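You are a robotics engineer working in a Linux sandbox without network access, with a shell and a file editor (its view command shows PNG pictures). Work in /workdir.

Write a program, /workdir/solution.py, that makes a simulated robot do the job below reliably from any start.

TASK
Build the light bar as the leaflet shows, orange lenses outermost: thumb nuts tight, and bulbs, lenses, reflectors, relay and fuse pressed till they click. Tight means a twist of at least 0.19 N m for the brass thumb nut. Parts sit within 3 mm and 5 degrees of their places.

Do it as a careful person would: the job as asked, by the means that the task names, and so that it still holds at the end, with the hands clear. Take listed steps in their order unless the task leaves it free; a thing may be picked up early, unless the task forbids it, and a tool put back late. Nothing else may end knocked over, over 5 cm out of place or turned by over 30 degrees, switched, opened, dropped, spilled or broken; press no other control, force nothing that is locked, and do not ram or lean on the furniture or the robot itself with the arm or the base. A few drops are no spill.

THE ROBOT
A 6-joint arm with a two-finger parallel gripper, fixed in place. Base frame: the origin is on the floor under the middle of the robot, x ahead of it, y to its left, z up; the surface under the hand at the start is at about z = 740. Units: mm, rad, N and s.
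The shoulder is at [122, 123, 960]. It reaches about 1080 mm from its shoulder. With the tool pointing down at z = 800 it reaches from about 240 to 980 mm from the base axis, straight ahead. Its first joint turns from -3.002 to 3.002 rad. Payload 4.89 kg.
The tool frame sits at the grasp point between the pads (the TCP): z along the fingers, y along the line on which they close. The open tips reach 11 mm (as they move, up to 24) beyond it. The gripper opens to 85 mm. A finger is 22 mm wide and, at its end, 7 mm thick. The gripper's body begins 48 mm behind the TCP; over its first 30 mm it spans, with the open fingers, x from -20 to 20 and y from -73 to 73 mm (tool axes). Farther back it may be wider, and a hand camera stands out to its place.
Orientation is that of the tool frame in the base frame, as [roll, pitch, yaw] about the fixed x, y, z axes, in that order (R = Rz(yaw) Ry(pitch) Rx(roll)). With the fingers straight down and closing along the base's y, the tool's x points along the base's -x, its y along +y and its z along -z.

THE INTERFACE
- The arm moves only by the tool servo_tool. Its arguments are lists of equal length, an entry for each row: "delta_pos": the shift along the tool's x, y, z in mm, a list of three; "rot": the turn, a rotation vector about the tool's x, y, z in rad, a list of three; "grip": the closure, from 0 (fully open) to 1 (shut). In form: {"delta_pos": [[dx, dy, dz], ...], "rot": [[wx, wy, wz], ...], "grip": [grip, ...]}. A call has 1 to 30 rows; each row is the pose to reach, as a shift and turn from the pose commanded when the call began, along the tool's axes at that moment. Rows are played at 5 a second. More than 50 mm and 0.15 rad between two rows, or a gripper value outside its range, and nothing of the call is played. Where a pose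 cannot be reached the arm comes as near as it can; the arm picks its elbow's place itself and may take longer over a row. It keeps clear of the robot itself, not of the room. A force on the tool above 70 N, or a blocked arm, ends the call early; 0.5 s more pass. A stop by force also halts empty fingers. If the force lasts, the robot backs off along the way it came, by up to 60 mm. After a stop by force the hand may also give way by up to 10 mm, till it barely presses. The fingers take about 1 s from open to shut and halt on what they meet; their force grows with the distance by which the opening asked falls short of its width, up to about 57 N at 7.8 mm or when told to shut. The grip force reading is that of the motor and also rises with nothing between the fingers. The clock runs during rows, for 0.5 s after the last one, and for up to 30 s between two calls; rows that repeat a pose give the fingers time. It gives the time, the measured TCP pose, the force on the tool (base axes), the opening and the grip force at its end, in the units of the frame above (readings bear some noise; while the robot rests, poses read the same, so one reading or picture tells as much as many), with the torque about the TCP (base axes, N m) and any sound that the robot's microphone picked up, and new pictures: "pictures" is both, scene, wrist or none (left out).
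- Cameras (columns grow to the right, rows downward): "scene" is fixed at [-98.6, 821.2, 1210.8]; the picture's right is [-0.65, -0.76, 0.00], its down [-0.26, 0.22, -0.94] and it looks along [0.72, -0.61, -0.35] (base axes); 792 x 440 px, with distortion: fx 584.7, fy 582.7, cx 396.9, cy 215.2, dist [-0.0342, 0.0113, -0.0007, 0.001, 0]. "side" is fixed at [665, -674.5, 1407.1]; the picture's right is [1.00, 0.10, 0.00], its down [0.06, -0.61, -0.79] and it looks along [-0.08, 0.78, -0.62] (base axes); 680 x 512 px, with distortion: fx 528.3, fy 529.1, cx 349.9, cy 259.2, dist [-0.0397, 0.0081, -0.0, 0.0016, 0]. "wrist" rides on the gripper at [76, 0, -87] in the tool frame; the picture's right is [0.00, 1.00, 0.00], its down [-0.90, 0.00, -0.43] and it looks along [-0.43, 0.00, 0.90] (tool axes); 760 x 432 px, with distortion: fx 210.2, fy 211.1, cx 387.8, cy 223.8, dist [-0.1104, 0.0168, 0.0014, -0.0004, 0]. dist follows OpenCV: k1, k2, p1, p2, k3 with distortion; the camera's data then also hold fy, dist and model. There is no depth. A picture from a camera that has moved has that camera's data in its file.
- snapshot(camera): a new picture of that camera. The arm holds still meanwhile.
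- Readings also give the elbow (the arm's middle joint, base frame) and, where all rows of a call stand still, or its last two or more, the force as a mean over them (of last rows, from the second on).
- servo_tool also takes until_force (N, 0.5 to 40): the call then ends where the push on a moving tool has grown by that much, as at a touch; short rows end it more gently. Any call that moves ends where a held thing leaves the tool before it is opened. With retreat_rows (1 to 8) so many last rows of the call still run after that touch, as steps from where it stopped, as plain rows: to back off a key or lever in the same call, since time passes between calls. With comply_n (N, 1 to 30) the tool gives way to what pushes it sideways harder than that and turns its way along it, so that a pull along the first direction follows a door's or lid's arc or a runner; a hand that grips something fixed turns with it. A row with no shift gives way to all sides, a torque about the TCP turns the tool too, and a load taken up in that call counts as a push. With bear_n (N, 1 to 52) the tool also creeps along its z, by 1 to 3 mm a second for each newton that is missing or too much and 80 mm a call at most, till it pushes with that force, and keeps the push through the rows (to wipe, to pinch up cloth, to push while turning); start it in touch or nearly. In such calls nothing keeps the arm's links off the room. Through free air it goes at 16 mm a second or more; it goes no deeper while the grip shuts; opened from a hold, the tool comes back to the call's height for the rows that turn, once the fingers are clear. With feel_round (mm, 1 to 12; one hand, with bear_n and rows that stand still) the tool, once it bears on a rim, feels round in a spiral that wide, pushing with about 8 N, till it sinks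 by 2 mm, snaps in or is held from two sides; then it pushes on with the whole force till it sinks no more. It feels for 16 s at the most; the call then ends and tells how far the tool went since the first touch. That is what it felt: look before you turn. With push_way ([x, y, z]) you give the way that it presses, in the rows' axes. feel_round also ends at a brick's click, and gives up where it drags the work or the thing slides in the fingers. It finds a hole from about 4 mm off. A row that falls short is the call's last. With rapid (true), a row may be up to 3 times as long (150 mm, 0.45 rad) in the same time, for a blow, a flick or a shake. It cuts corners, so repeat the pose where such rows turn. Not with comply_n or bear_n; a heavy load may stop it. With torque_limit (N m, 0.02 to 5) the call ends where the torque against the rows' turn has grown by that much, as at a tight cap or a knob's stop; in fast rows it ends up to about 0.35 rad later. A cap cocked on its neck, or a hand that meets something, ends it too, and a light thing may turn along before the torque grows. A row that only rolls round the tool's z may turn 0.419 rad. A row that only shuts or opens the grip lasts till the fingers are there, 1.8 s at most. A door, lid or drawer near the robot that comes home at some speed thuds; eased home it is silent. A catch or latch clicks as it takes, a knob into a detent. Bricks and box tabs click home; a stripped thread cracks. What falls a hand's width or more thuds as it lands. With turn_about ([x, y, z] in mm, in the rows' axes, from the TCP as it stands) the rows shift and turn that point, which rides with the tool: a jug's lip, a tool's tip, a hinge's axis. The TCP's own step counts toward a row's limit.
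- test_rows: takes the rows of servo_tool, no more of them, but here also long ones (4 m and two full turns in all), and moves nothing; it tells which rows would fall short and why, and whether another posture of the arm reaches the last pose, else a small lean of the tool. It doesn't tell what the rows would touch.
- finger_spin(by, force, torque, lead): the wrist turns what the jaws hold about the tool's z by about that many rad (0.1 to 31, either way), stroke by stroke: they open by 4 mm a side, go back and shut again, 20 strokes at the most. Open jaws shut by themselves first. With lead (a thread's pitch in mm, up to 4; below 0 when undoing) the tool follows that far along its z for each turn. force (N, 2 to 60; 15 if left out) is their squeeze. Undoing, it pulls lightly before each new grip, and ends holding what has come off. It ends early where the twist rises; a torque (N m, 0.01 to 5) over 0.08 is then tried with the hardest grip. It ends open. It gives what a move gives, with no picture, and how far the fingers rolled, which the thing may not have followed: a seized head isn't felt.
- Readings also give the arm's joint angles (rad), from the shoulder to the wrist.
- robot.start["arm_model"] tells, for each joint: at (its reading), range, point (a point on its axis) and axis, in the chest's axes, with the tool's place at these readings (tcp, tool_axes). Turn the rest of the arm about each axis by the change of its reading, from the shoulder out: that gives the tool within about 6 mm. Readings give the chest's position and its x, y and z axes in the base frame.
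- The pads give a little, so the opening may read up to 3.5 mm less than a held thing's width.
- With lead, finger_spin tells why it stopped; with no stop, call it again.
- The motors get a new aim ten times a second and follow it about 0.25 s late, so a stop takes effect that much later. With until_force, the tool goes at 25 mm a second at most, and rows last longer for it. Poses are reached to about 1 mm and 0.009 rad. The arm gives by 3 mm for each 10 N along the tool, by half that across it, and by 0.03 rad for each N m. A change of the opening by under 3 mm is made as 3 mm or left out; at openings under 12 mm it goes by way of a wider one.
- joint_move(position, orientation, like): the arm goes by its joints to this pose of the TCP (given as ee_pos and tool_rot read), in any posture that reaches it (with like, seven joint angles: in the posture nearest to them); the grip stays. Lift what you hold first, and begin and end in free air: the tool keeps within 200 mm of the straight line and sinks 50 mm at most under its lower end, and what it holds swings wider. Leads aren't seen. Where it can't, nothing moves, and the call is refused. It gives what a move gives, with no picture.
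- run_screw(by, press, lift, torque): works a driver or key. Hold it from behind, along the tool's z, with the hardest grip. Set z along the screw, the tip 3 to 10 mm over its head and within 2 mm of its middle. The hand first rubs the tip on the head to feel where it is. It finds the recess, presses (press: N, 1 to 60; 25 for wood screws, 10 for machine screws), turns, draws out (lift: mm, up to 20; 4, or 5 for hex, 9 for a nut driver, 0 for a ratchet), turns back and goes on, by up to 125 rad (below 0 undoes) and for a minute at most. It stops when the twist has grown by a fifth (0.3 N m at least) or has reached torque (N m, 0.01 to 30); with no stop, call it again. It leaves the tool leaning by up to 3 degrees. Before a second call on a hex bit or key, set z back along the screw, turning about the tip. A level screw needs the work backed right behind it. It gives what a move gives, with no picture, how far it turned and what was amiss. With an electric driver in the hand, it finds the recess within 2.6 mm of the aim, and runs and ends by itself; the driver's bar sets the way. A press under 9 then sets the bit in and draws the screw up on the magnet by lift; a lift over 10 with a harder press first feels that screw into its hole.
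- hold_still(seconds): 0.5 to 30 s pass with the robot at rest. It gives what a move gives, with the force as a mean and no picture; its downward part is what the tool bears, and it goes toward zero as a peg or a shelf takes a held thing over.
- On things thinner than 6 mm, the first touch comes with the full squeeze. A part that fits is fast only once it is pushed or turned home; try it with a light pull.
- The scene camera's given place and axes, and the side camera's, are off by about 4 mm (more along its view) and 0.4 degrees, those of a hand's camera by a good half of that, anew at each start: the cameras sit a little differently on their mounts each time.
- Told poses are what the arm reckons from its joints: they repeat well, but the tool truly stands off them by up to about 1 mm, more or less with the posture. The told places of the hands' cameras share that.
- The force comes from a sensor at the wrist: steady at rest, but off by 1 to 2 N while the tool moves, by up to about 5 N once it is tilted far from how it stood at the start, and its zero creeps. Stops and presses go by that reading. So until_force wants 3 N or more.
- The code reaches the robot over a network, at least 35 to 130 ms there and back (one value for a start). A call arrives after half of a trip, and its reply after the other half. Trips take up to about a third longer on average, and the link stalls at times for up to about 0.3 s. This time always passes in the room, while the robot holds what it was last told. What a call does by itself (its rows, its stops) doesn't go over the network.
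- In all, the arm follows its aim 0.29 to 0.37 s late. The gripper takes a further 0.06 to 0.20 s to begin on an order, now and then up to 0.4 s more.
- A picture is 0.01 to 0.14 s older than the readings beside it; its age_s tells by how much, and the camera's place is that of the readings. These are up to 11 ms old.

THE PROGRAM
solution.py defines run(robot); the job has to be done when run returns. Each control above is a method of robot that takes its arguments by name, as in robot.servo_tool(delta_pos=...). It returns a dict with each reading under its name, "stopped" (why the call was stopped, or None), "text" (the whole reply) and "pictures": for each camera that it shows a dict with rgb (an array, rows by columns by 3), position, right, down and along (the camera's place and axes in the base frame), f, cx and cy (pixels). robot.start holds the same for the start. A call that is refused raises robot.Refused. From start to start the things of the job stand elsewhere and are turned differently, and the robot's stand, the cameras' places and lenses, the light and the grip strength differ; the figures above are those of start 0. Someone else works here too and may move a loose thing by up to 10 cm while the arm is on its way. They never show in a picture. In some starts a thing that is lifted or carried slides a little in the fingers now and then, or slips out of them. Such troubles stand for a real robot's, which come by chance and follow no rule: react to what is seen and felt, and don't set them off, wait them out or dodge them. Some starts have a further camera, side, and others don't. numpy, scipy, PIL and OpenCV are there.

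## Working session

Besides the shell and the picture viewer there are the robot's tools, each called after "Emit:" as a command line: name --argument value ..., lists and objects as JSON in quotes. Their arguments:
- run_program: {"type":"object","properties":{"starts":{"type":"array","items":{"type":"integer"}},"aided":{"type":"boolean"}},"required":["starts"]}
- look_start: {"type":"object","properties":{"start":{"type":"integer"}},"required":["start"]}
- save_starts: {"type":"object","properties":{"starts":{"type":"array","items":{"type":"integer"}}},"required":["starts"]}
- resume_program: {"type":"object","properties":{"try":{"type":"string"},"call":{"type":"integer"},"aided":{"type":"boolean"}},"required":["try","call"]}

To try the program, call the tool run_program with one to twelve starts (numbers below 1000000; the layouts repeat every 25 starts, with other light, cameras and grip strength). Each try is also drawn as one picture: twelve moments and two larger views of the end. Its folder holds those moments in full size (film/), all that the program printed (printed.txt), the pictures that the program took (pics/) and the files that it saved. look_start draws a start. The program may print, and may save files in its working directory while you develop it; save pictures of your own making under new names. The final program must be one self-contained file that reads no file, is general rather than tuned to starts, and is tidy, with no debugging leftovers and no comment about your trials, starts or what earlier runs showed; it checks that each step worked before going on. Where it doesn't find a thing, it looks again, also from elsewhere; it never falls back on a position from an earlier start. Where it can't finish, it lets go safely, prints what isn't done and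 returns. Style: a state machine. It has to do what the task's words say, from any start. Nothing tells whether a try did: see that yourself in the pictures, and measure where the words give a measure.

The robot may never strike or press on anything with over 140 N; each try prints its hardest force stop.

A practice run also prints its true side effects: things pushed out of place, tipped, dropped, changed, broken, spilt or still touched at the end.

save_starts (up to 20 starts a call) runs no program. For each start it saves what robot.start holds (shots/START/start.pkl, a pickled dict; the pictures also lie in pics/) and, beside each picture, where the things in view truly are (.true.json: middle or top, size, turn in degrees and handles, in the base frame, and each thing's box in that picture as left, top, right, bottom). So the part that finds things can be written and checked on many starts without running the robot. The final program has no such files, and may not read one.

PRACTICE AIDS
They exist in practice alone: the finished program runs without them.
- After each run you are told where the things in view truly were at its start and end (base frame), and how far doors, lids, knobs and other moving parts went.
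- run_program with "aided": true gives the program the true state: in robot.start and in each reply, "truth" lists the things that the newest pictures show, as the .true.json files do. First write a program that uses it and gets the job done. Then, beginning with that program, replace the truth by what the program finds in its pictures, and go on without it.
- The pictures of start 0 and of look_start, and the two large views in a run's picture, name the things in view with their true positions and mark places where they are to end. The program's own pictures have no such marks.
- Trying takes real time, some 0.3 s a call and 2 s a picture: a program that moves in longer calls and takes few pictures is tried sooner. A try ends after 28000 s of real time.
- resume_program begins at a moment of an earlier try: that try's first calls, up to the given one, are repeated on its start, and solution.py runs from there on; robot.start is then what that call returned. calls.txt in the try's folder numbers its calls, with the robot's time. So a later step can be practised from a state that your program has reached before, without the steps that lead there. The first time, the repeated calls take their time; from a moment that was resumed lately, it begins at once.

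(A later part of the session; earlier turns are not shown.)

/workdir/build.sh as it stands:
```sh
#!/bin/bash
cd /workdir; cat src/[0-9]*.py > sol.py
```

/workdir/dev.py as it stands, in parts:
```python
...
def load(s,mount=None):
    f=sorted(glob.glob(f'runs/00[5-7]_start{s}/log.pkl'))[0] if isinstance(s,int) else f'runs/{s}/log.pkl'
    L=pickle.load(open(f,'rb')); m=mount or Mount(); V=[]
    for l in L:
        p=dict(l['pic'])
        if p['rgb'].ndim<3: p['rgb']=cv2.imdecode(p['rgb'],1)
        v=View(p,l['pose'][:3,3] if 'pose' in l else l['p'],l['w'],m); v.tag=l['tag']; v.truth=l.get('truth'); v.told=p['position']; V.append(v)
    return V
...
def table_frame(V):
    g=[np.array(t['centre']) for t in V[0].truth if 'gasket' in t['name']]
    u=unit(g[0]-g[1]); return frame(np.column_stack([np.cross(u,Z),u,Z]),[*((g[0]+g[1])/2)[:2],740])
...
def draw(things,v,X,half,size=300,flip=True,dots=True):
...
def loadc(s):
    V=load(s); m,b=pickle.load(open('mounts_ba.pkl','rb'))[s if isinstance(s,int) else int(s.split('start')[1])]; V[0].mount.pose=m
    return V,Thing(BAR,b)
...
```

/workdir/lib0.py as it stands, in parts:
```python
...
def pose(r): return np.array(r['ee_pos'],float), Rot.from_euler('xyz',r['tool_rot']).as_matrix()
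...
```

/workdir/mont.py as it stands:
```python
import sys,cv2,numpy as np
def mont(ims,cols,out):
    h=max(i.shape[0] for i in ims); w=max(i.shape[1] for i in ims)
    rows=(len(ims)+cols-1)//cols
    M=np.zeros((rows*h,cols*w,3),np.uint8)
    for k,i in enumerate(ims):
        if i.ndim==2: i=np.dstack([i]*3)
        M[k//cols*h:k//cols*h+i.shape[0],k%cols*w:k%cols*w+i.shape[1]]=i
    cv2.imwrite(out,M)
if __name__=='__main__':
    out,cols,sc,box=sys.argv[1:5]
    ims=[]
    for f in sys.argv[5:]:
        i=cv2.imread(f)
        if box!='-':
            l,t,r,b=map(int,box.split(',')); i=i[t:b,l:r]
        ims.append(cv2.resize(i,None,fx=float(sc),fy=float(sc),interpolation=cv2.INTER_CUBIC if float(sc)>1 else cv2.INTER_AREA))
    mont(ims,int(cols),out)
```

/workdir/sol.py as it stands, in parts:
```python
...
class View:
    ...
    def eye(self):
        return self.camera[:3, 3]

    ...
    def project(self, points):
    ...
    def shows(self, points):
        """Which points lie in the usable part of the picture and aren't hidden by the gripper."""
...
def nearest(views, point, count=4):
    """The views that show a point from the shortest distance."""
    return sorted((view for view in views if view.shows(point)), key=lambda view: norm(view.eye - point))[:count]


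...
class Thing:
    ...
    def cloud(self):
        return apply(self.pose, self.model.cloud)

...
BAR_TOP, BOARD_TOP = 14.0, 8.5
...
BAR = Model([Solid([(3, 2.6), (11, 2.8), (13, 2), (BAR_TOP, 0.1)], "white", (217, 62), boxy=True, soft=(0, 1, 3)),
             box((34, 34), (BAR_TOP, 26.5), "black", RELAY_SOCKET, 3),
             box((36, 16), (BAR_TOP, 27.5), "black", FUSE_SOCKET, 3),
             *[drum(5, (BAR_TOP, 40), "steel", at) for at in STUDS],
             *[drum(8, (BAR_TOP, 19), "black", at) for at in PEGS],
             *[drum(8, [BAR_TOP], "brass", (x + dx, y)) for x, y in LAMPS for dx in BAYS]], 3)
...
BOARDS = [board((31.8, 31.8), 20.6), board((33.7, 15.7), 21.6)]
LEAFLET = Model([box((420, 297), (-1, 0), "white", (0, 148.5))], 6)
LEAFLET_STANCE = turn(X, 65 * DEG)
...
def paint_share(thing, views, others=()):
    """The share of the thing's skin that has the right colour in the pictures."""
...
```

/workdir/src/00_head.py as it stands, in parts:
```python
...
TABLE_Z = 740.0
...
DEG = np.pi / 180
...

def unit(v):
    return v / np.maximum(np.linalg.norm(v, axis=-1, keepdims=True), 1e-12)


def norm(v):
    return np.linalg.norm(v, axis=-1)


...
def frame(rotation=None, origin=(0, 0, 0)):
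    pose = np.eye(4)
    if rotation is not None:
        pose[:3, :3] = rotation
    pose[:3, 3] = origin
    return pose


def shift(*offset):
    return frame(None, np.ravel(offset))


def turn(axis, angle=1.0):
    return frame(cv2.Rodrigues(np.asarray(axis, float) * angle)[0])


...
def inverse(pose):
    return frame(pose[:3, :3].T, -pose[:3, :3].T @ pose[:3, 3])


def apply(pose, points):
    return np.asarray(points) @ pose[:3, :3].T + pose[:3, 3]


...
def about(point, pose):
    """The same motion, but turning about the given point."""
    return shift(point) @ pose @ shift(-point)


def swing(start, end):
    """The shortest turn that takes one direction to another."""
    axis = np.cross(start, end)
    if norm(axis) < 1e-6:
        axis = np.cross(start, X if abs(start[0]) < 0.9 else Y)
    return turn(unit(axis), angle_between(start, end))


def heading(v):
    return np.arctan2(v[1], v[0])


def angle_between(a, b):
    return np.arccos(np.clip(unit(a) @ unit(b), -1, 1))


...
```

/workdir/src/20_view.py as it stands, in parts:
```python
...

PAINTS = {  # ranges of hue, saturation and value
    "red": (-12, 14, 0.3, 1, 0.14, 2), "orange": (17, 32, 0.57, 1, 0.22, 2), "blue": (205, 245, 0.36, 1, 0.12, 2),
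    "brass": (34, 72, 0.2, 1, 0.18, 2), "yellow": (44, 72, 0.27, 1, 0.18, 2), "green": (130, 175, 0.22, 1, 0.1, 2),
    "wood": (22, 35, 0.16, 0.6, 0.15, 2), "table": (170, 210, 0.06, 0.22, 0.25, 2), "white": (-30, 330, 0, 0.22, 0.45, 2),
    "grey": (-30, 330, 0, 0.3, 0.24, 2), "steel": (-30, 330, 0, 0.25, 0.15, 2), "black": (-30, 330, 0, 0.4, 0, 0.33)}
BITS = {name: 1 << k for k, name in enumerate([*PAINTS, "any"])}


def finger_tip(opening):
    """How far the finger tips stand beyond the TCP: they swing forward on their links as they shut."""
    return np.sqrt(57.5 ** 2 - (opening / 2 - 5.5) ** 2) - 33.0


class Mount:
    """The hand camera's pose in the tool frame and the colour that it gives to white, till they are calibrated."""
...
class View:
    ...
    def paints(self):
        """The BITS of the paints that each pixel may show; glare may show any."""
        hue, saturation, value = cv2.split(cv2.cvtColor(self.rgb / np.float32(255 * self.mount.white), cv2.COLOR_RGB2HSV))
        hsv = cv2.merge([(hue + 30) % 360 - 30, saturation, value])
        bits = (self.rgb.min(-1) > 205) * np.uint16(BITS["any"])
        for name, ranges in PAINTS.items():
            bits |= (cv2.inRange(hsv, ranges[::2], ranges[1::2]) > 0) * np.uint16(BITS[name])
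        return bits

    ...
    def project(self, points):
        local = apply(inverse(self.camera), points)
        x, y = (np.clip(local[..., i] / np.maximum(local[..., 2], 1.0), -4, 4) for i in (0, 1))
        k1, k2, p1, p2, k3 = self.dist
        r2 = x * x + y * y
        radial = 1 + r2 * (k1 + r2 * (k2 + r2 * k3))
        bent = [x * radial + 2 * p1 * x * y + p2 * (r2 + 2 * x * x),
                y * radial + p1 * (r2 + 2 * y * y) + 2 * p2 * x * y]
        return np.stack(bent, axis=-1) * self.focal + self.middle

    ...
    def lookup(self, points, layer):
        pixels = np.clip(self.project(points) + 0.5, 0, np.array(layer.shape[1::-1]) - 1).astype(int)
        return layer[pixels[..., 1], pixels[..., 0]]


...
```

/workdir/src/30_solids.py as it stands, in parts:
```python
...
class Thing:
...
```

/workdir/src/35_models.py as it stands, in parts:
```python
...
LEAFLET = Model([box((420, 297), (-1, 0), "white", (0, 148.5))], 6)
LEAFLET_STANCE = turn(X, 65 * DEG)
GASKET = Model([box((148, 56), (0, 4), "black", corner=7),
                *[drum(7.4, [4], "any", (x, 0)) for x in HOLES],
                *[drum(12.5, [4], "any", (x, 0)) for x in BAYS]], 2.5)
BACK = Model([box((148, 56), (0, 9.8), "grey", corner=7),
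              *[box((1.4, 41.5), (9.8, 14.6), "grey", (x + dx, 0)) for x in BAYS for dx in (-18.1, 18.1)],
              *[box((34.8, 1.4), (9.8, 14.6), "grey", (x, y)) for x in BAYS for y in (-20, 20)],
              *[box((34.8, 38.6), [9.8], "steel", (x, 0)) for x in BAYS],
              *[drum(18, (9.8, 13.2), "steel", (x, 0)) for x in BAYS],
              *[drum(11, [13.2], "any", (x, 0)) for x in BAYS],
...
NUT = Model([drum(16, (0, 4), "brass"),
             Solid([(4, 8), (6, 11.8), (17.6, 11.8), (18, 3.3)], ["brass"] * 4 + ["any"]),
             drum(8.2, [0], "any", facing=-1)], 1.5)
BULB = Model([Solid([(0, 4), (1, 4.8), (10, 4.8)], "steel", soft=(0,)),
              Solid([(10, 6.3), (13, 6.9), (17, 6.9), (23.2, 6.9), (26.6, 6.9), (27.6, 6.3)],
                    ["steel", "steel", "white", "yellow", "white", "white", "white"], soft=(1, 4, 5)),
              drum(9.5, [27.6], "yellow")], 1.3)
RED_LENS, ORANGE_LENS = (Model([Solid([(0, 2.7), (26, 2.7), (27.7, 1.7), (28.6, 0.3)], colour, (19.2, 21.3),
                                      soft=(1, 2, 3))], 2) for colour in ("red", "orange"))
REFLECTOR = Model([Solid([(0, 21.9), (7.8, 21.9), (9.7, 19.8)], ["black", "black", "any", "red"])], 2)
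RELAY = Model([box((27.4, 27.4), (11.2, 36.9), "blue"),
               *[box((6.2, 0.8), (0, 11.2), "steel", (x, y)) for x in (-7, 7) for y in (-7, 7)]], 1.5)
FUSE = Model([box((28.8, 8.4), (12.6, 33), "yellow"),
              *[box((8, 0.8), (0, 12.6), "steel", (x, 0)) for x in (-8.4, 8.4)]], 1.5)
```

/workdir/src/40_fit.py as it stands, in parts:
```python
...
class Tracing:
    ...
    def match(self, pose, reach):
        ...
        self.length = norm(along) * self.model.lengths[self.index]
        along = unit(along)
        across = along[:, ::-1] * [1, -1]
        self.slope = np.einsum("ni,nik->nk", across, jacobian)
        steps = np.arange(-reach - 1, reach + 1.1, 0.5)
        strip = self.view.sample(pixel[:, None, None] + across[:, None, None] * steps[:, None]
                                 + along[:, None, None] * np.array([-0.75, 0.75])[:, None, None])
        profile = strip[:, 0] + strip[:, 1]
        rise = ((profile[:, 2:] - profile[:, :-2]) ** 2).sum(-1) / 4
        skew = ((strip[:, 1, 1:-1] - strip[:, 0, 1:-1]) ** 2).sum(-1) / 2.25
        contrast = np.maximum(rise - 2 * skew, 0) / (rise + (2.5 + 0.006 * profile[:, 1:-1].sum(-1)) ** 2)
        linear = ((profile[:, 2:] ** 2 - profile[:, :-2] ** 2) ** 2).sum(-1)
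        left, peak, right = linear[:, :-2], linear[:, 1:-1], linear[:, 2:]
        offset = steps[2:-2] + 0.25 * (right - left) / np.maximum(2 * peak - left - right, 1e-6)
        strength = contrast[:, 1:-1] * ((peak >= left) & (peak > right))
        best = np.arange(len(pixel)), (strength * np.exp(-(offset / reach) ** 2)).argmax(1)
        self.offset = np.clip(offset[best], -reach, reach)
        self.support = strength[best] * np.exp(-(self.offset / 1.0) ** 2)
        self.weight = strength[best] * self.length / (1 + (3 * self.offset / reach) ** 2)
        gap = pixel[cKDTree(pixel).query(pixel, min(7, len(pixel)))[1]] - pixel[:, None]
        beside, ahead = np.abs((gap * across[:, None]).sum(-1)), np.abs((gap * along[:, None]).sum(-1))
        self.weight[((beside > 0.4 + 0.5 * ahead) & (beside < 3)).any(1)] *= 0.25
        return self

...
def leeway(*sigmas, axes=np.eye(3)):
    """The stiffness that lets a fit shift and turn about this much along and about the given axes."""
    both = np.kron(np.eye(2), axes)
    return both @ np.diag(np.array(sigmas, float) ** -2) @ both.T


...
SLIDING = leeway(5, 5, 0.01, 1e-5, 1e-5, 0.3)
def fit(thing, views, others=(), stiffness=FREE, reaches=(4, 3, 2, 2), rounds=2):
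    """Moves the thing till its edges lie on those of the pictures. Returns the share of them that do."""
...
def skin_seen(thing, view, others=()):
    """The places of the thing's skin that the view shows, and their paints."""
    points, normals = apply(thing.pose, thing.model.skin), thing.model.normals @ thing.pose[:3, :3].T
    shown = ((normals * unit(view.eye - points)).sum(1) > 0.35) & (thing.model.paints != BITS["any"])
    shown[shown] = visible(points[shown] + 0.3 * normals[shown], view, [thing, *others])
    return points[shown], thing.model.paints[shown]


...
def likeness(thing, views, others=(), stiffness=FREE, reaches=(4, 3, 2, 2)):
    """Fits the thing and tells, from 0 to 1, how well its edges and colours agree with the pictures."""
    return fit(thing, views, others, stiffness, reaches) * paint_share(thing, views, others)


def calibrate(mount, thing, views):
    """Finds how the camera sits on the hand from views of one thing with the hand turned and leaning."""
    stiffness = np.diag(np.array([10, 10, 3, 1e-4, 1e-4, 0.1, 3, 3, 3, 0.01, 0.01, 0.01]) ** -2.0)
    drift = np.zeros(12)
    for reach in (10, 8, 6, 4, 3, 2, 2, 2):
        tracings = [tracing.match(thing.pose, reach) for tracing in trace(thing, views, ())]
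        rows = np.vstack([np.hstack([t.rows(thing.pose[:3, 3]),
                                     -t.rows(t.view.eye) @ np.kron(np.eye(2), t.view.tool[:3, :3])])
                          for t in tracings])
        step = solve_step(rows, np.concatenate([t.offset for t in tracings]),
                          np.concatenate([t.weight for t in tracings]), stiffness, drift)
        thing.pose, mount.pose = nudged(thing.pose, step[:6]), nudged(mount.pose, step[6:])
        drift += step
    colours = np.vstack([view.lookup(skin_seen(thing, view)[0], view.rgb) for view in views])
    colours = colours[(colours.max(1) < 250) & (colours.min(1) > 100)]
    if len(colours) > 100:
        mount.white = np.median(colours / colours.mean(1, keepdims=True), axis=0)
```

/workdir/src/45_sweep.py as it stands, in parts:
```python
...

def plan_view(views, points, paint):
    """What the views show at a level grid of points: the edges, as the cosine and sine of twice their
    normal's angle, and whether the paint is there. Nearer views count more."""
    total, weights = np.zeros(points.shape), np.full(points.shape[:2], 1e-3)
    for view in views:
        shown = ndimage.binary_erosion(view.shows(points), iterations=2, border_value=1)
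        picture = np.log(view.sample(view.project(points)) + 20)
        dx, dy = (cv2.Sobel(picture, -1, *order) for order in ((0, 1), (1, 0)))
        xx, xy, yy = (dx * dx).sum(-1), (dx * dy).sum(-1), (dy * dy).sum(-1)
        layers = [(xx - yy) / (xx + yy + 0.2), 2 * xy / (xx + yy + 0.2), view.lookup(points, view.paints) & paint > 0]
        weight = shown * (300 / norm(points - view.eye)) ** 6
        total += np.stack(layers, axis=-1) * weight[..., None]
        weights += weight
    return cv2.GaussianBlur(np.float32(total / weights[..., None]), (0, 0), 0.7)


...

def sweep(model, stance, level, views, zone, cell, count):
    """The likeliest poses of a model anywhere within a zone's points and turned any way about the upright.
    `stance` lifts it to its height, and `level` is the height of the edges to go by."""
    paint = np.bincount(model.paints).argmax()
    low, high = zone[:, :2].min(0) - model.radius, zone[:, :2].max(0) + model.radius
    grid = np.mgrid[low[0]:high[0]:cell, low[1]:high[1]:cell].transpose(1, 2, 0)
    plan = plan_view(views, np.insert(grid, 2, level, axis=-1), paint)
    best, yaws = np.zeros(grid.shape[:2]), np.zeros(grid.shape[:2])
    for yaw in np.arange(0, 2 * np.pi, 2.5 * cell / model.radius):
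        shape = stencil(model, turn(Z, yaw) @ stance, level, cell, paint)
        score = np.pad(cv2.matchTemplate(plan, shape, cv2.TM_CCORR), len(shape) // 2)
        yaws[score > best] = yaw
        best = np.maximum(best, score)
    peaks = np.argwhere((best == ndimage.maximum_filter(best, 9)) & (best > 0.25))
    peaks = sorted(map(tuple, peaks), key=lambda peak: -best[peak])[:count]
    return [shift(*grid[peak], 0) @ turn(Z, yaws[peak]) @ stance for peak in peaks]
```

```bash
cd /workdir && python - <<'E'
s=open('src/20_view.py').read()
a=s.index('PAINTS = {'); b=s.index('BITS =')
s=s[:a]+'''PAINTS = {  # ranges of hue, saturation and value
    "red": [(-12, 14, 0.3, 1, 0.14, 2)],
    "orange": [(17, 32, 0.57, 1, 0.22, 2), (15, 24, 0.3, 1, 0.4, 2)],
    "brass": [(34, 72, 0.2, 1, 0.18, 2), (31, 34, 0.65, 1, 0.18, 2)],
    "yellow": [(44, 72, 0.27, 1, 0.18, 2)],
    "green": [(130, 175, 0.22, 1, 0.1, 2)],
    "blue": [(205, 245, 0.36, 1, 0.12, 2)],
    "wood": [(21, 36, 0.16, 0.6, 0.15, 2)],
    "white": [(-30, 330, 0, 0.06, 0.35, 2), (0, 90, 0, 0.2, 0.35, 2)],
    "grey": [(-30, 330, 0, 0.12, 0.24, 2), (190, 240, 0, 0.36, 0.15, 2)],
    "steel": [(-30, 330, 0, 0.22, 0.15, 2)],
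    "black": [(-30, 330, 0, 0.25, 0, 0.33), (-30, 330, 0, 1, 0, 0.15)]}
'''+s[b:]
s=s.replace('''        for name, ranges in PAINTS.items():
            bits |= (cv2.inRange(hsv, ranges[::2], ranges[1::2]) > 0) * np.uint16(BITS[name])''','''        for name, shades in PAINTS.items():
            for ranges in shades:
                bits |= (cv2.inRange(hsv, ranges[::2], ranges[1::2]) > 0) * np.uint16(BITS[name])''')
open('src/20_view.py','w').write(s)
s=open('src/40_fit.py').read()
a=s.index('    colours = np.vstack')
s=s[:a]+'''

def balance(mount, thing, views):
    """Takes the camera's white from a thing that is mostly white."""
    colours = np.vstack([view.lookup(skin_seen(thing, view)[0], view.rgb) for view in views])
    colours = colours[(colours.max(1) < 248) & (colours.min(1) > 100)]
    if len(colours) > 300:
        mount.white = np.median(colours / colours.mean(1, keepdims=True), axis=0)
    for view in views:
        vars(view).pop("paints", None)


'''
open('src/40_fit.py','w').write(s)
s=open('src/45_sweep.py').read()
s=s.replace("def plan_view(views, points, paint):","def plan_view(views, points, paint, known):")
s=s.replace("Nearer views count more.","Nearer views count more; known things are left out.")
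s=s.replace('''    return cv2.GaussianBlur(np.float32(total''','''    for thing in known:
        total[thing.spans(points, 4)] = 0
    return cv2.GaussianBlur(np.float32(total''')
s=s.replace("views, zone, cell, count):","views, zone, known, cell, count):").replace("axis=-1), paint)","axis=-1), paint, known)")
open('src/45_sweep.py','w').write(s)
s=open('src/30_solids.py').read()
s=s.rstrip()+'''

    def spans(self, points, margin=0):
        """Which points lie over or under the thing's own ground plan."""
        offset = np.abs(apply(inverse(self.pose), points) - self.model.middle)
        return np.all((offset < np.ptp(self.model.corners, axis=0) / 2 + margin)[..., :2], axis=-1)


'''
open('src/30_solids.py','w').write(s)
E
./build.sh; cat > t3.py <<'E'
from dev import *
zone=np.array([[380,-500],[1150,1000]])
for s in range(25):
    V,bar=loadc(s); m=V[0].mount; m.pose=Mount.STATED; O=V[:3]; F=table_frame(V); t0=time.time(); out=[]; known=[]
    for M,st,lv,n in ((BAR,shift(0,0,740),753,3),(BOARDS[0],shift(0,0,740),748.5,3),(BOARDS[0],shift(0,0,740),748.5,3),(LEAFLET,shift(0,0,741)@LEAFLET_STANCE,741,4)):
        R=[]
        for p in sweep(M,st,lv,O,zone,known,5,n):
            for fl in (0,np.pi):
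                th=Thing(M,about(p[:3,3],turn(Z,fl))@p); R.append((likeness(th,O,(),SLIDING,(6,4,3)),th))
        R.sort(key=lambda r:-r[0]); th=R[0][1]; L=inverse(F)@th.pose; known.append(th)
        out.append(f"{np.array([r[0] for r in R[:2]])} {L[0,3]:.0f},{L[1,3]:.0f},{heading(L[:3,0])/DEG:.0f}")
        if M is BAR: out.pop(); calibrate(m,th,O); balance(m,th,O);  out.append(f'err {norm(th.pose[:3,3]-bar.pose[:3,3]):.1f} {m.white}')
        if M is LEAFLET: sc=fit(th,O,(),leeway(5,5,1,.1,.1,.1),(10,8,6,4,3)); out.append(f'{sc:.2f} {np.arccos(th.pose[2,2])/DEG:.1f}')
    print(s,*out)
E
python t3.py
```

```text
0 err 2.3 [1.06 1.01 0.93] [0.23 0.21] -132,-341,-93 [0.21 0.16] -133,352,-91 [0.55 0.43] 83,-39,-86 0.87 60.0
1 err 1.6 [1.05 1.   0.95] [0.3  0.24] -131,-358,-90 [0.2  0.19] -123,349,-86 [0.3  0.29] -340,-553,90 0.32 64.1
2 err 1.0 [1.06 1.   0.95] [0.34 0.28] -133,350,-90 [0.28 0.2 ] -132,-350,-90 [0.56 0.24] 55,-16,-75 0.94 59.8
3 err 1.4 [1.06 1.01 0.94] [0.27 0.26] -133,-352,-90 [0.26 0.2 ] -128,349,-90 [0.63 0.5 ] 69,32,-90 0.91 59.3
4 err 1.6 [1.   1.02 0.98] [0.3  0.24] -132,-360,-89 [0.22 0.16] -132,349,-85 [0.31 0.3 ] -340,-412,90 0.33 64.2
5 err 1.7 [1.02 1.01 0.97] [0.22 0.19] -129,-352,-94 [0.12 0.12] -25,-58,2 [0.43 0.4 ] -342,-264,90 0.45 65.1
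6 err 1.9 [1.05 1.01 0.94] [0.36 0.27] -135,355,-91 [0.26 0.21] -130,-342,-94 [0.51 0.48] -347,-542,90 0.58 67.3
7 err 1.1 [1.   1.02 0.98] [0.29 0.26] -132,-350,-90 [0.26 0.19] -132,351,-90 [0.57 0.49] 90,-21,-86 0.90 60.0
8 err 2.4 [1.02 0.99 0.99] [0.25 0.22] -129,-349,-90 [0.09 0.09] -237,-594,0 [0.52 0.41] 58,-9,-77 0.91 59.7
9 err 1.0 [1.03 1.   0.97] [0.26 0.22] -130,-350,-90 [0.22 0.21] -130,351,-90 [0.3 0.3] -339,-460,90 0.32 64.7
10 err 1.8 [1.06 1.01 0.93] [0.24 0.2 ] -131,-352,-91 [0.35 0.28] -134,356,-91 [0.55 0.43] 73,18,-103 0.93 59.7
11 err 0.8 [1.08 1.   0.92] [0.3 0.2] -134,-350,-89 [0.32 0.25] -134,347,-90 [0.65 0.49] 92,7,-94 0.94 59.7
12 err 2.5 [1.   1.01 0.99] [0.28 0.24] -133,347,-91 [0.24 0.21] -130,-344,-90 [0.67 0.49] 71,-9,-90 0.95 60.0
13 err 2.5 [1.02 1.02 0.96] [0.3  0.26] -131,348,-90 [0.26 0.19] -133,-353,-90 [0.63 0.48] 92,26,-93 0.93 59.6
14 err 1.1 [1.03 1.   0.97] [0.3  0.28] -132,-350,-90 [0.28 0.19] -134,349,-90 [0.67 0.46] 72,60,-94 0.92 60.0
15 err 1.7 [1.04 1.01 0.95] [0.26 0.22] -132,-352,-93 [0.33 0.25] -132,352,-88 [0.63 0.54] 74,-15,-88 0.94 59.6
16 err 2.4 [1.05 1.01 0.94] [0.26 0.21] -130,-350,-90 [0.36 0.28] -132,349,-90 [0.61 0.49] 76,-6,-92 0.93 59.8
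17 err 2.1 [1.03 1.   0.98] [0.27 0.26] -132,-352,-90 [0.26 0.22] -129,348,-90 [0.61 0.48] 68,-19,-92 0.94 59.9
18 err 2.8 [1.05 1.01 0.94] [0.28 0.25] -131,352,-92 [0.25 0.18] -132,-359,-86 [0.53 0.4 ] 67,16,-95 0.92 59.3
19 err 3.5 [1.03 1.01 0.96] [0.26 0.23] -130,-345,-90 [0.23 0.2 ] -132,352,-90 [0.57 0.55] 92,-11,-95 0.91 59.9
20 err 4.0 [1.02 1.   0.98] [0.3  0.22] -136,-352,-89 [0.18 0.17] -242,-599,-0 [0.58 0.56] -340,-63,90 0.63 66.9
21 err 1.5 [1.03 1.   0.97] [0.29 0.22] -131,-355,-89 [0.38 0.27] -132,350,-89 [0.59 0.55] 85,9,-96 0.95 60.0
22 err 1.4 [0.97 1.02 1.01] [0.27 0.26] -132,351,-90 [0.26 0.18] -133,-349,-90 [0.62 0.5 ] 80,39,-88 0.89 58.9
23 err 1.9 [1.07 1.   0.93] [0.23 0.19] -131,-350,-90 [0.32 0.26] -132,349,-90 [0.66 0.48] 68,-53,-87 0.93 59.2
24 err 3.0 [1.06 1.01 0.94] [0.28 0.28] -131,349,-90 [0.28 0.22] -131,-350,-90 [0.59 0.57] 91,57,-94 0.94 59.6
```

```bash
cd /workdir && sed -i 's/LEAFLET_STANCE = turn(X, 65 \* DEG)/LEAFLET_STANCE = turn(X, 60 * DEG)/' src/35_models.py && cat > src/50_find.py <<'E'
# ---------------------------------------------------------------- finding small coloured things

class Search:
    """What is needed to tell a small part by its colour and to guess how it lies."""

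    def __init__(self, model, paint, ups, round_=False):
        self.model, self.bit = model, BITS[paint]
        own = model.skin[model.paints == self.bit]
        self.heart = (own.min(0) + own.max(0)) / 2
        known = np.flatnonzero(model.paints != BITS["any"])
        self.chosen = np.random.default_rng(0).permutation(known)[:160]
        self.patch = model.patch * len(known) / len(self.chosen)
        self.rests = np.array([turn(Z, yaw * DEG) @ swing(up, Z) for up in ups
                               for yaw in range(0, 360 if up[2] == 0 else 1 if round_ else 180, 15)])

    def cover(self, poses, layers):
        """For each pose, the area in mm2 that would have the right colour less that which wouldn't."""
        points = np.einsum("nij,pj->npi", poses[:, :3, :3], self.model.skin[self.chosen]) + poses[:, None, :3, 3]
        normals = np.einsum("nij,pj->npi", poses[:, :3, :3], self.model.normals[self.chosen])
        paints, total = self.model.paints[self.chosen], 0
        for view, layer in layers.items():
            bits = view.lookup(points, layer)
            worth = np.where(bits & paints, 1, np.where(bits & BITS["any"], 0, -1)) * np.where(paints == self.bit, 1, 0.5)
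            total = total + (worth * np.maximum(normals @ unit(view.eye - points[0, 0]), 0)).sum(1)
        return total * self.patch / len(layers)

    def guesses(self, point, layers, tumbled):
        """A few distinct poses near the point that cover the colour well: lying flat, or else any way."""
        chance = np.random.default_rng(1)
        turns = np.array([frame(r) for r in Rotation.random(120, chance).as_matrix()]) if tumbled else self.rests
        poses = shift(point) @ turns @ shift(-self.heart)
        covers = self.cover(poses, layers)
        for count, spread in ((24, 3), (16, 2.5), (12, 1.8), (12, 1.2), (10, 0.8)):
            poses = poses[np.argsort(-covers)[:count]]
            tries = np.repeat(poses, 160 // len(poses), axis=0)
            steps = chance.normal(0, spread, (len(tries), 6)) * [1, 1, 1, 0.05 * tumbled, 0.05 * tumbled, 0.04]
            steps[::160 // len(poses)] = 0
            hearts = tries[:, :3, :3] @ self.heart + tries[:, :3, 3] + steps[:, :3]
            tries[:, :3, :3] = Rotation.from_rotvec(steps[:, 3:]).as_matrix() @ tries[:, :3, :3]
            tries[:, :3, 3] = hearts - tries[:, :3, :3] @ self.heart
            covers = self.cover(tries, layers).reshape(len(poses), -1)
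            poses, covers = tries.reshape(len(poses), -1, 4, 4)[np.arange(len(poses)), covers.argmax(1)], covers.max(1)
        distinct = []
        for k in np.argsort(-covers):
            if not any(alike(self.model, poses[k], pose, 25 * DEG) for _, pose in distinct):
                distinct.append((covers[k], poses[k]))
        return distinct[:4]

    def mixups(self, pose):
        """The poses that the coloured body could be mistaken for."""
        size = np.ptp(self.model.skin[self.model.paints == self.bit], axis=0)
        found = [pose]
        for swap in Rotation.create_group("O").as_matrix():
            other = pose @ about(self.heart, frame(swap))
            if np.all(np.abs(np.abs(swap @ size) - size) < 9) and not any(alike(self.model, other, p, 0.1) for p in found):
                found.append(other)
        return found[1:]


ROUND = (NUT, BULB, REFLECTOR)
SEARCHES = [Search(RED_LENS, "red", [Z, X, Y]), Search(REFLECTOR, "red", [Z], True),
            Search(ORANGE_LENS, "orange", [Z, X, Y]), Search(RELAY, "blue", [Z, X]),
            Search(NUT, "brass", [Z, -Z, X], True), Search(FUSE, "yellow", [Z, X, Y]),
            Search(BULB, "yellow", [Z, -Z, X], True)]
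BLOBS = [BITS["red"], BITS["orange"], BITS["blue"], BITS["brass"] | BITS["yellow"]]


def alike(model, pose, other, limit):
    """Whether two poses are turned the same way, given that each part looks the same after half a turn."""
    return angle_between(pose[:3, 2], other[:3, 2]) < limit and (
        model in ROUND or abs(pose[:3, 0] @ other[:3, 0]) > np.cos(limit))


def identify(point, searches, layers, others):
    """The part that best explains the colour seen near a point, with its likeness; (0, None) if none does."""
    views, results = list(layers), [(0, 0, None, None)]
    others = [other for other in others if norm(other.middle - point) < other.model.radius + 50]

    def attempt(search, pose, reaches):
        thing = Thing(search.model, pose)
        score = likeness(thing, views, others, reaches=reaches)
        results.append((score * max(search.cover(thing.pose[None], layers)[0], 0) ** 0.7, score, thing, search))
        results.sort(key=lambda result: -result[0])

    for tumbled in (False, True):
        guesses = [(cover, search, pose) for search in searches for cover, pose in search.guesses(point, layers, tumbled)]
        most = max(cover for cover, _, _ in guesses)
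        for cover, search, pose in guesses:
            if cover > max(0.6 * most, 25):
                attempt(search, pose, (4, 3, 2))
        _, score, thing, search = results[0]
        for pose in search.mixups(thing.pose) if score > 0.15 else ():
            attempt(search, pose, (4, 3, 2))
        if results[0][1] > 0.5 or most < 25:
            break
    return results[0][1:3]


def discover(views, known, searched):
    """Finds the small parts that the views show besides the known things, where `searched` admits them."""
    layers, found, tried = {view: view.paints.copy() for view in views}, [], []

    def explain(thing):
        for view, layer in layers.items():
            if thing.model in [search.model for search in SEARCHES] and view.shows(thing.cloud[::20]).any():
                mask = np.zeros(layer.shape, np.uint8)
                hull = cv2.convexHull(np.int32(view.project(apply(thing.pose, thing.model.corners)) + 0.5))
                layer[cv2.dilate(cv2.fillConvexPoly(mask, hull, 1), np.ones((5, 5))) > 0] = BITS["any"]

    def blobs(view, bits):
        depth = cv2.distanceTransform(np.uint8(layers[view] & bits > 0), cv2.DIST_L2, 3)
        labels, count = ndimage.label(depth > 0.5)
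        for row, column in ndimage.maximum_position(depth, labels, range(1, count + 1)):
            if depth[row, column] > 1.3:
                ray = view.ray((column, row))
                if ray[2] < -0.5:
                    yield view.eye + np.outer((TABLE_Z + np.arange(4, 50, 2) - view.eye[2]) / ray[2], ray)

    for thing in known:
        explain(thing)
    for bits, view in itertools.product(BLOBS, views):
        for line in blobs(view, bits):
            near = {other: layers[other] for other in nearest(views, line[6])}
            if len(near) < 2 or not searched(line[6]):
                continue
            votes = np.mean([other.lookup(line, layer) & bits > 0 for other, layer in near.items()], axis=0)
            point = line[votes == votes.max()][:12].mean(0)
            if votes.max() < 0.5 or any(norm(point - place) < 6 for place in tried):
                continue
            tried.append(point)
            score, thing = identify(point, [search for search in SEARCHES if search.bit & bits], near, known + found)
            if score > 0.25 and all(norm(thing.middle - other.middle) > 10 for other in known + found):
                thing.score = score
                found.append(thing)
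                explain(thing)
    discover.tried = tried
    return found


E
./build.sh; cat >> dev.py <<'E'
NAMES={GASKET:'gasket',BACK:'back',NUT:'nut',BULB:'bulb',RED_LENS:'red lens',ORANGE_LENS:'orange lens',REFLECTOR:'reflector',RELAY:'relay',FUSE:'fuse'}
def judge(found,truth):
    out=[]
    for M,n in ((NUT,4),(BULB,4),(RED_LENS,2),(ORANGE_LENS,2),(REFLECTOR,2),(RELAY,1),(FUSE,1)):
        f=[t for t in found if t.model is M]
        e=[min([norm(t.middle-q['centre']) for t in f]+[99]) for q in truth if NAMES[M] in q['name']]
        out.append(f"{NAMES[M][:4]}{'' if len(f)==n else '!!'+str(len(f))} {min([getattr(t,'score',1) for t in f]+[1]):.2f}"+(f' e{max(e):.1f}' if e and max(e)>2 else ''))
    return ' | '.join(out)
E
cat > t4.py <<'E'
from dev import *
for s in map(int,sys.argv[1:]):
    V,bar=loadc(s); S=[v for v in V if v.tag=='survey']; F=table_frame(V); balance(V[0].mount,bar,[v for v in V if v.tag=='bar']); t0=time.time()
    def ok(p):
        l=apply(inverse(F),p); return -360<l[0]<50 and abs(l[1])<620
    found=discover(S,[bar],ok)
    print(s,judge(found,V[0].truth),len(discover.tried),f'{time.time()-t0:.0f}s',flush=True)
    pickle.dump([(NAMES[t.model],t.pose,t.score) for t in found],open(f'v/found{s}.pkl','wb'))
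    mont([draw([t],v,t.middle,t.model.radius*1.3,130) for t in found for v in nearest(S,t.middle,2)],12,f'v/f{s}.png')
E
export OMP_NUM_THREADS=1; python -m cProfile -s tottime t4.py 9 | head -25
```

```text
9 nut 0.25 e4.0 | bulb 0.26 | red  0.54 | oran 0.25 | refl 0.49 | rela 0.42 | fuse 0.60 43 21s
         5487757 function calls (5471598 primitive calls) in 21.808 seconds

   Ordered by: internal time

   ncalls  tottime  percall  cumtime  percall filename:lineno(function)
    19759    4.995    0.000    4.995    0.000 {built-in method numpy._core._multiarray_umath.c_einsum}
     6930    2.759    0.000    5.379    0.001 sol.py:487(match)
   281818    2.039    0.000    2.039    0.000 {method 'reduce' of 'numpy.ufunc' objects}
    22855    1.757    0.000    3.555    0.000 sol.py:222(project)
    78987    0.952    0.000    0.962    0.000 sol.py:63(apply)
      968    0.788    0.001    0.788    0.001 {method 'argsort' of 'numpy.ndarray' objects}
     1183    0.694    0.001    9.086    0.008 sol.py:674(cover)
    64397    0.616    0.000    0.616    0.000 _methods.py:98(_clip)
     9347    0.570    0.000    1.342    0.000 sol.py:232(shows)
    68565    0.422    0.000    0.653    0.000 sol.py:224(<genexpr>)
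     6397    0.377    0.000    3.503    0.001 sol.py:254(lookup)
    10847    0.355    0.000    0.514    0.000 sol.py:335(span)
     9535    0.315    0.000    1.293    0.000 sol.py:375(hides)
    83810    0.262    0.000    0.490    0.000 _linalg.py:2623(norm)
       80    0.260    0.003    1.106    0.014 _measurements.py:918(_select)
     6930    0.250    0.000    0.250    0.000 {remap}
    29785    0.197    0.000    0.220    0.000 shape_base.py:380(stack)
    54807    0.180    0.000    0.371    0.000 sol.py:59(inverse)
       30    0.167    0.006    0.167    0.006 {imdecode}
```

View /workdir/v/f9.png

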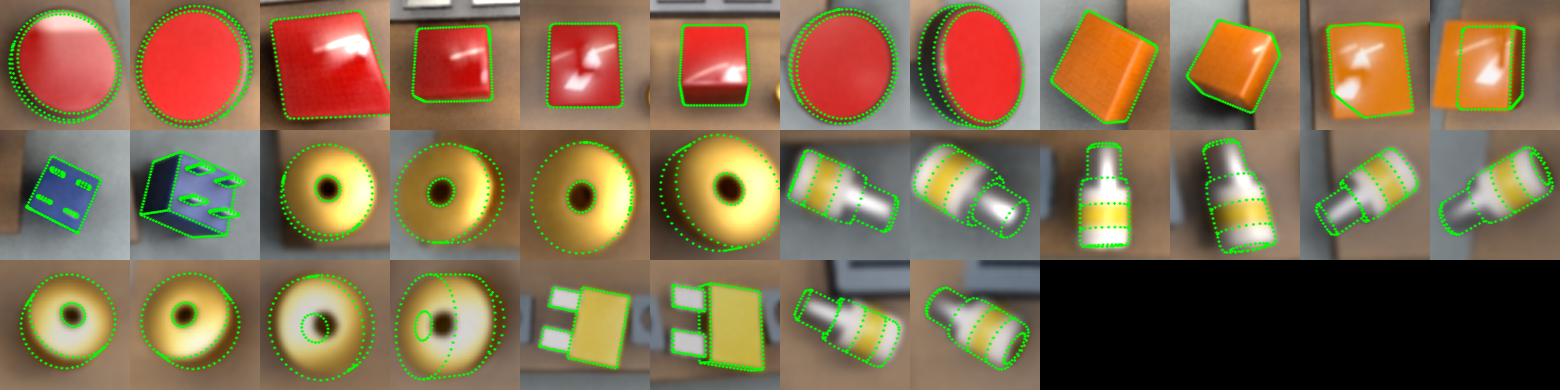

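```bash
cd /workdir && python - <<'E'
s=open('src/20_view.py').read()
s=s.replace('(15, 24, 0.3, 1, 0.4, 2)],','(15, 24, 0.3, 1, 0.4, 2), (17, 44, 0.5, 1, 0.9, 2)],')
s=s.replace('[*PAINTS, "any"]','[*PAINTS, "any", "taken"]')
s=s.replace('''        x, y = (np.clip(local[..., i] / np.maximum(local[..., 2], 1.0), -4, 4) for i in (0, 1))
''','''        depth = np.maximum(local[..., 2], 1 + 0.15 * (np.abs(local[..., 0]) + np.abs(local[..., 1])))
        x, y = local[..., 0] / depth, local[..., 1] / depth
''')
open('src/20_view.py','w').write(s)
s=open('src/00_head.py').read()
s=s.replace("return v / np.maximum(np.linalg.norm(v, axis=-1, keepdims=True), 1e-12)","return v / np.maximum(norm(v), 1e-12)[..., None]")
s=s.replace("    return np.linalg.norm(v, axis=-1)","    return np.sqrt(dot(v, v))")
s=s.replace("def unit(v):",'def dot(a, b):\n    return np.einsum("...i,...i->...", a, b)\n\n\ndef unit(v):')
open('src/00_head.py','w').write(s)
s=open('src/40_fit.py').read()
s=s.replace("((profile[:, 2:] - profile[:, :-2]) ** 2).sum(-1) / 4","norm(profile[:, 2:] - profile[:, :-2]) ** 2 / 4")
s=s.replace("((strip[:, 1, 1:-1] - strip[:, 0, 1:-1]) ** 2).sum(-1) / 2.25","norm(strip[:, 1, 1:-1] - strip[:, 0, 1:-1]) ** 2 / 2.25")
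s=s.replace("0.006 * profile[:, 1:-1].sum(-1)","0.01 * norm(profile[:, 1:-1])")
s=s.replace("((profile[:, 2:] ** 2 - profile[:, :-2] ** 2) ** 2).sum(-1)","norm(profile[:, 2:] ** 2 - profile[:, :-2] ** 2) ** 2")
s=s.replace("np.abs((gap * across[:, None]).sum(-1)), np.abs((gap * along[:, None]).sum(-1))","np.abs(dot(gap, across[:, None])), np.abs(dot(gap, along[:, None]))")
s=s.replace("((normals * unit(view.eye - points)).sum(1) > 0.35)","(dot(normals, unit(view.eye - points)) > 0.35)")
open('src/40_fit.py','w').write(s)
s=open('src/50_find.py').read()
a=s.index("        self.rests = np.array"); b=s.index("        for count, spread in")
s=s[:a]+'''        self.rests = np.array([turn(Z, yaw * DEG) @ swing(up, Z) @ shift(-self.heart) for up in ups
                               for yaw in range(0, 360 if up[2] == 0 else 1 if round_ else 180, 15)])
        self.heights = -(self.rests[:, 2, :3] @ model.corners.T).min(1) - self.rests[:, 2, 3]

    def cover(self, poses, layers):
        """For each pose, the area in mm2 that would have the right colour less that which wouldn't."""
        turns = poses[:, :3, :3].transpose(0, 2, 1)
        points = self.model.skin[self.chosen] @ turns + poses[:, None, :3, 3]
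        normals, paints, total = self.model.normals[self.chosen] @ turns, self.model.paints[self.chosen], 0
        for view, layer in layers.items():
            bits = view.lookup(points, layer)
            worth = np.select([bits & paints > 0, bits & BITS["any"] > 0, bits == BITS["taken"]], [1, 0.5, 0], -1)
            facing = np.maximum(normals @ unit(view.eye - points[0, 0]), 0)
            total = total + worth * facing @ np.where(paints == self.bit, 1, 0.5)
        return total * self.patch / len(layers)

    def guesses(self, point, ray, layers, tumbled):
        """A few distinct poses along a ray that cover the colour well: lying flat, or else any way at the point."""
        chance = np.random.default_rng(1)
        if tumbled:
            turns = [frame(rotation) @ shift(-self.heart) for rotation in Rotation.random(100, chance).as_matrix()]
            poses = shift(point) @ np.array([*turns, *self.rests])
        else:
            heights = np.concatenate([self.heights + TABLE_Z + floor for floor in (0, BOARD_TOP, BAR_TOP)])
            poses = np.tile(self.rests, (3, 1, 1))
            poses[:, :3, 3] += point + np.outer((heights - point[2]) / ray[2], ray)
        covers = self.cover(poses, layers)
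'''+s[b:]
s=s.replace("((24, 3), (16, 2.5), (12, 1.8), (12, 1.2), (10, 0.8))","((30, 3), (20, 2.5), (12, 1.5), (12, 0.8))").replace("160 //","120 //").replace("[:160]","[:130]")
s=s.replace("[1, 1, 1, 0.05 * tumbled","[1, 1, tumbled, 0.05 * tumbled")
s=s.replace("def identify(point, searches","def identify(point, ray, searches").replace("search.guesses(point, layers, tumbled)","search.guesses(point, ray, layers, tumbled)")
s=s.replace('= BITS["any"]\n\n    def blobs','= BITS["taken"]\n\n    def blobs')
s=s.replace('''        labels, count = ndimage.label(depth > 0.5)
        for row, column in ndimage.maximum_position(depth, labels, range(1, count + 1)):
            if depth[row, column] > 1.3:
                ray = view.ray((column, row))
                if ray[2] < -0.5:
                    yield view.eye + np.outer((TABLE_Z + np.arange(4, 50, 2) - view.eye[2]) / ray[2], ray)
''','''        labels = ndimage.label(depth > 1.3)[0]
        for k, (rows, columns) in enumerate(ndimage.find_objects(labels), 1):
            inner = depth[rows, columns] * (labels[rows, columns] == k)
            ray = view.ray(np.argwhere(inner > 0.95 * inner.max()).mean(0)[::-1] + (columns.start, rows.start))
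            if ray[2] < -0.5:
                yield view.eye + np.outer((TABLE_Z + np.arange(4, 50, 2) - view.eye[2]) / ray[2], ray)
''')
s=s.replace("any(norm(point - place) < 6 for place in tried)","any(norm(point - place) < 6 and bits == colour for place, colour in tried)").replace("tried.append(point)","tried.append((point, bits))")
s=s.replace("identify(point, [search","identify(point, line[0] - line[1], [search")
open('src/50_find.py','w').write(s)
E
./build.sh; export OMP_NUM_THREADS=1; (python t4.py $(seq 0 12) > v/o1.txt 2>&1 &  python t4.py $(seq 13 24) > v/o2.txt 2>&1; wait); cat v/o1.txt v/o2.txt
```

```text
0 nut 0.44 | bulb!!2 0.27 e99.0 | red  0.47 | oran 0.45 | refl 0.45 e2.6 | rela 0.39 | fuse 0.52 50 14s
1 nut 0.39 | bulb 0.27 e2.2 | red  0.37 | oran 0.31 | refl 0.35 e4.1 | rela 0.49 | fuse 0.62 64 13s
2 nut 0.58 | bulb 0.26 e2.4 | red  0.30 | oran 0.40 | refl 0.56 | rela 0.53 | fuse 0.56 38 12s
3 nut 0.27 e2.4 | bulb!!3 0.30 e27.7 | red  0.32 | oran 0.46 | refl 0.49 | rela 0.56 | fuse 0.43 95 18s
4 nut 0.56 | bulb 0.33 | red  0.34 | oran 0.45 | refl 0.50 e2.3 | rela 0.48 | fuse 0.61 38 11s
5 nut 0.46 e4.6 | bulb 0.27 e2.7 | red  0.28 | oran 0.41 | refl 0.51 | rela 0.51 | fuse 0.62 91 15s
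6 nut 0.57 | bulb 0.30 | red  0.47 | oran 0.28 | refl 0.57 | rela 0.42 | fuse 0.63 95 16s
7 nut 0.40 | bulb!!3 0.37 e91.9 | red  0.32 | oran 0.38 | refl 0.50 | rela 0.55 | fuse 0.64 54 12s
8 nut 0.55 | bulb 0.27 | red  0.29 e7.8 | oran 0.53 | refl 0.52 | rela 0.48 | fuse 0.39 69 15s
9 nut 0.46 | bulb!!3 0.27 e55.5 | red  0.27 | oran 0.46 | refl 0.52 | rela 0.47 e10.8 | fuse 0.61 41 11s
10 nut 0.52 | bulb!!1 0.37 e99.0 | red !!3 0.31 | oran 0.27 | refl 0.49 | rela 0.52 | fuse 0.64 74 13s
11 nut 0.26 e3.0 | bulb 0.29 | red !!3 0.28 | oran 0.52 | refl 0.44 | rela 0.47 | fuse 0.58 52 13s
12 nut 0.54 | bulb!!3 0.30 e45.1 | red  0.26 | oran 0.27 | refl 0.53 | rela 0.51 | fuse 0.54 56 12s
13 nut 0.51 | bulb!!3 0.28 e99.0 | red  0.38 | oran 0.52 | refl 0.47 e2.8 | rela 0.43 | fuse 0.59 71 12s
14 nut 0.26 e5.0 | bulb!!3 0.31 e99.0 | red  0.41 e2.2 | oran 0.26 | refl 0.50 e2.2 | rela 0.50 | fuse 0.58 91 16s
15 nut 0.41 | bulb 0.26 | red  0.50 | oran 0.45 | refl 0.45 e2.1 | rela 0.41 | fuse 0.54 49 13s
16 nut 0.30 | bulb 0.27 | red  0.35 e9.4 | oran 0.45 | refl 0.51 | rela 0.35 | fuse 0.65 94 19s
17 nut 0.30 e3.6 | bulb 0.25 | red  0.44 e2.9 | oran 0.46 | refl 0.52 | rela 0.37 e2.1 | fuse 0.53 63 14s
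18 nut 0.47 | bulb!!2 0.29 e99.0 | red  0.37 e2.5 | oran 0.51 | refl 0.42 e2.2 | rela 0.40 | fuse 0.64 114 20s
19 nut 0.25 e4.5 | bulb!!1 0.34 e99.0 | red  0.28 | oran 0.49 | refl 0.43 | rela 0.43 | fuse 0.43 108 19s
20 nut 0.28 e4.0 | bulb 0.28 | red !!3 0.25 e2.8 | oran 0.27 | refl 0.49 e2.7 | rela 0.44 | fuse 0.27 72 15s
21 nut 0.41 e3.5 | bulb 0.32 | red  0.48 | oran 0.35 | refl 0.50 e2.4 | rela 0.55 | fuse 0.71 102 17s
22 nut 0.28 e3.8 | bulb!!1 0.26 e99.0 | red  0.46 | oran 0.36 | refl 0.44 | rela 0.40 | fuse 0.57 132 22s
23 nut 0.48 | bulb!!3 0.30 e97.8 | red  0.29 | oran 0.49 | refl 0.50 | rela 0.29 e11.2 | fuse 0.61 47 13s
24 nut 0.50 | bulb!!2 0.35 e99.0 | red  0.54 | oran 0.50 | refl 0.49 e3.6 | rela 0.46 | fuse 0.54 38 11s
```

```bash
cd /workdir && cat > t5.py <<'E'
from dev import *
INV={v:k for k,v in NAMES.items()}; ims=[]
for s,n in [(int(a.split(':')[0]),a.split(':')[1].replace('_',' ')) for a in sys.argv[1:]]:
    V,bar=loadc(s); S=[v for v in V if v.tag=='survey']; balance(V[0].mount,bar,[v for v in V if v.tag=='bar'])
    f=min([f for f in pickle.load(open(f'v/found{s}.pkl','rb')) if f[0]==n],key=lambda f:f[2]); t=Thing(INV[n],f[1]); W=nearest(S,t.middle)
    print(s,n,round(f[2],2),round(fit(Thing(t.model,t.pose),W,reaches=(2,)),2),round(paint_share(t,W),2),t.middle,t.pose[:3,2],[int(norm(v.eye-t.middle)) for v in W])
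    ims+=[draw([t],v,t.middle,t.model.radius*1.4,150) for v in W]
mont(ims,12,'v/a.png')
E
python t5.py 8:red_lens 10:red_lens 12:red_lens 6:orange_lens 12:orange_lens 16:red_lens 0:bulb 22:bulb 17:bulb 9:relay 23:relay 20:fuse 14:nut 19:nut 22:nut
```

```text
8 red lens 0.29 0.37 0.83 [279.49 649.26 769.84] [-0.18  0.15  0.97] [188, 224, 227, 230]
10 red lens 0.31 0.33 0.7 [699.77 -36.01 774.99] [-1.   -0.02  0.1 ] [187, 218, 225, 232]
12 red lens 0.26 0.32 0.79 [ 654.45 -136.32  770.38] [-0.46  0.15  0.87] [193, 227, 232, 234]
6 orange lens 0.28 0.3 0.63 [623.91  96.6  752.21] [-0.07 -0.09 -0.99] [212, 224, 249, 282]
12 orange lens 0.27 0.39 0.7 [ 540.3  -105.72  768.99] [-0.05  0.99  0.11] [197, 216, 253, 310]
16 red lens 0.35 0.37 0.96 [658.34 721.76 756.56] [-0.   -1.   -0.02] [206, 217, 220, 224]
0 bulb 0.27 0.3 0.88 [564.02 -84.32 756.11] [0.51 0.86 0.01] [208, 232, 267, 313]
22 bulb 0.26 0.3 0.9 [464.76 600.94 747.1 ] [ 0.69 -0.72  0.02] [214, 243, 255, 337]
17 bulb 0.25 0.32 0.82 [ 592.09 -166.52  757.33] [ 0.03  1.   -0.07] [211, 213, 231, 232]
9 relay 0.47 0.56 0.85 [648.99 441.4  747.24] [ 0.   -0.03  1.  ] [210, 244, 259, 309]
23 relay 0.29 0.38 0.76 [548.78 576.32 763.15] [0.28 0.96 0.04] [202, 216, 267, 272]
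20 fuse 0.27 0.51 0.8 [562.97 210.62 753.01] [ 0.19 -0.95 -0.23] [216, 226, 285, 299]
14 nut 0.26 0.33 0.82 [645.66 -81.75 755.47] [0.31 0.15 0.94] [219, 220, 227, 232]
19 nut 0.25 0.28 0.9 [ 543.07 -109.7   762.4 ] [ 0.71 -0.05  0.7 ] [206, 207, 227, 234]
22 nut 0.28 0.28 0.93 [550.87 -71.37 761.1 ] [0.04 0.07 1.  ] [206, 210, 239, 240]
```

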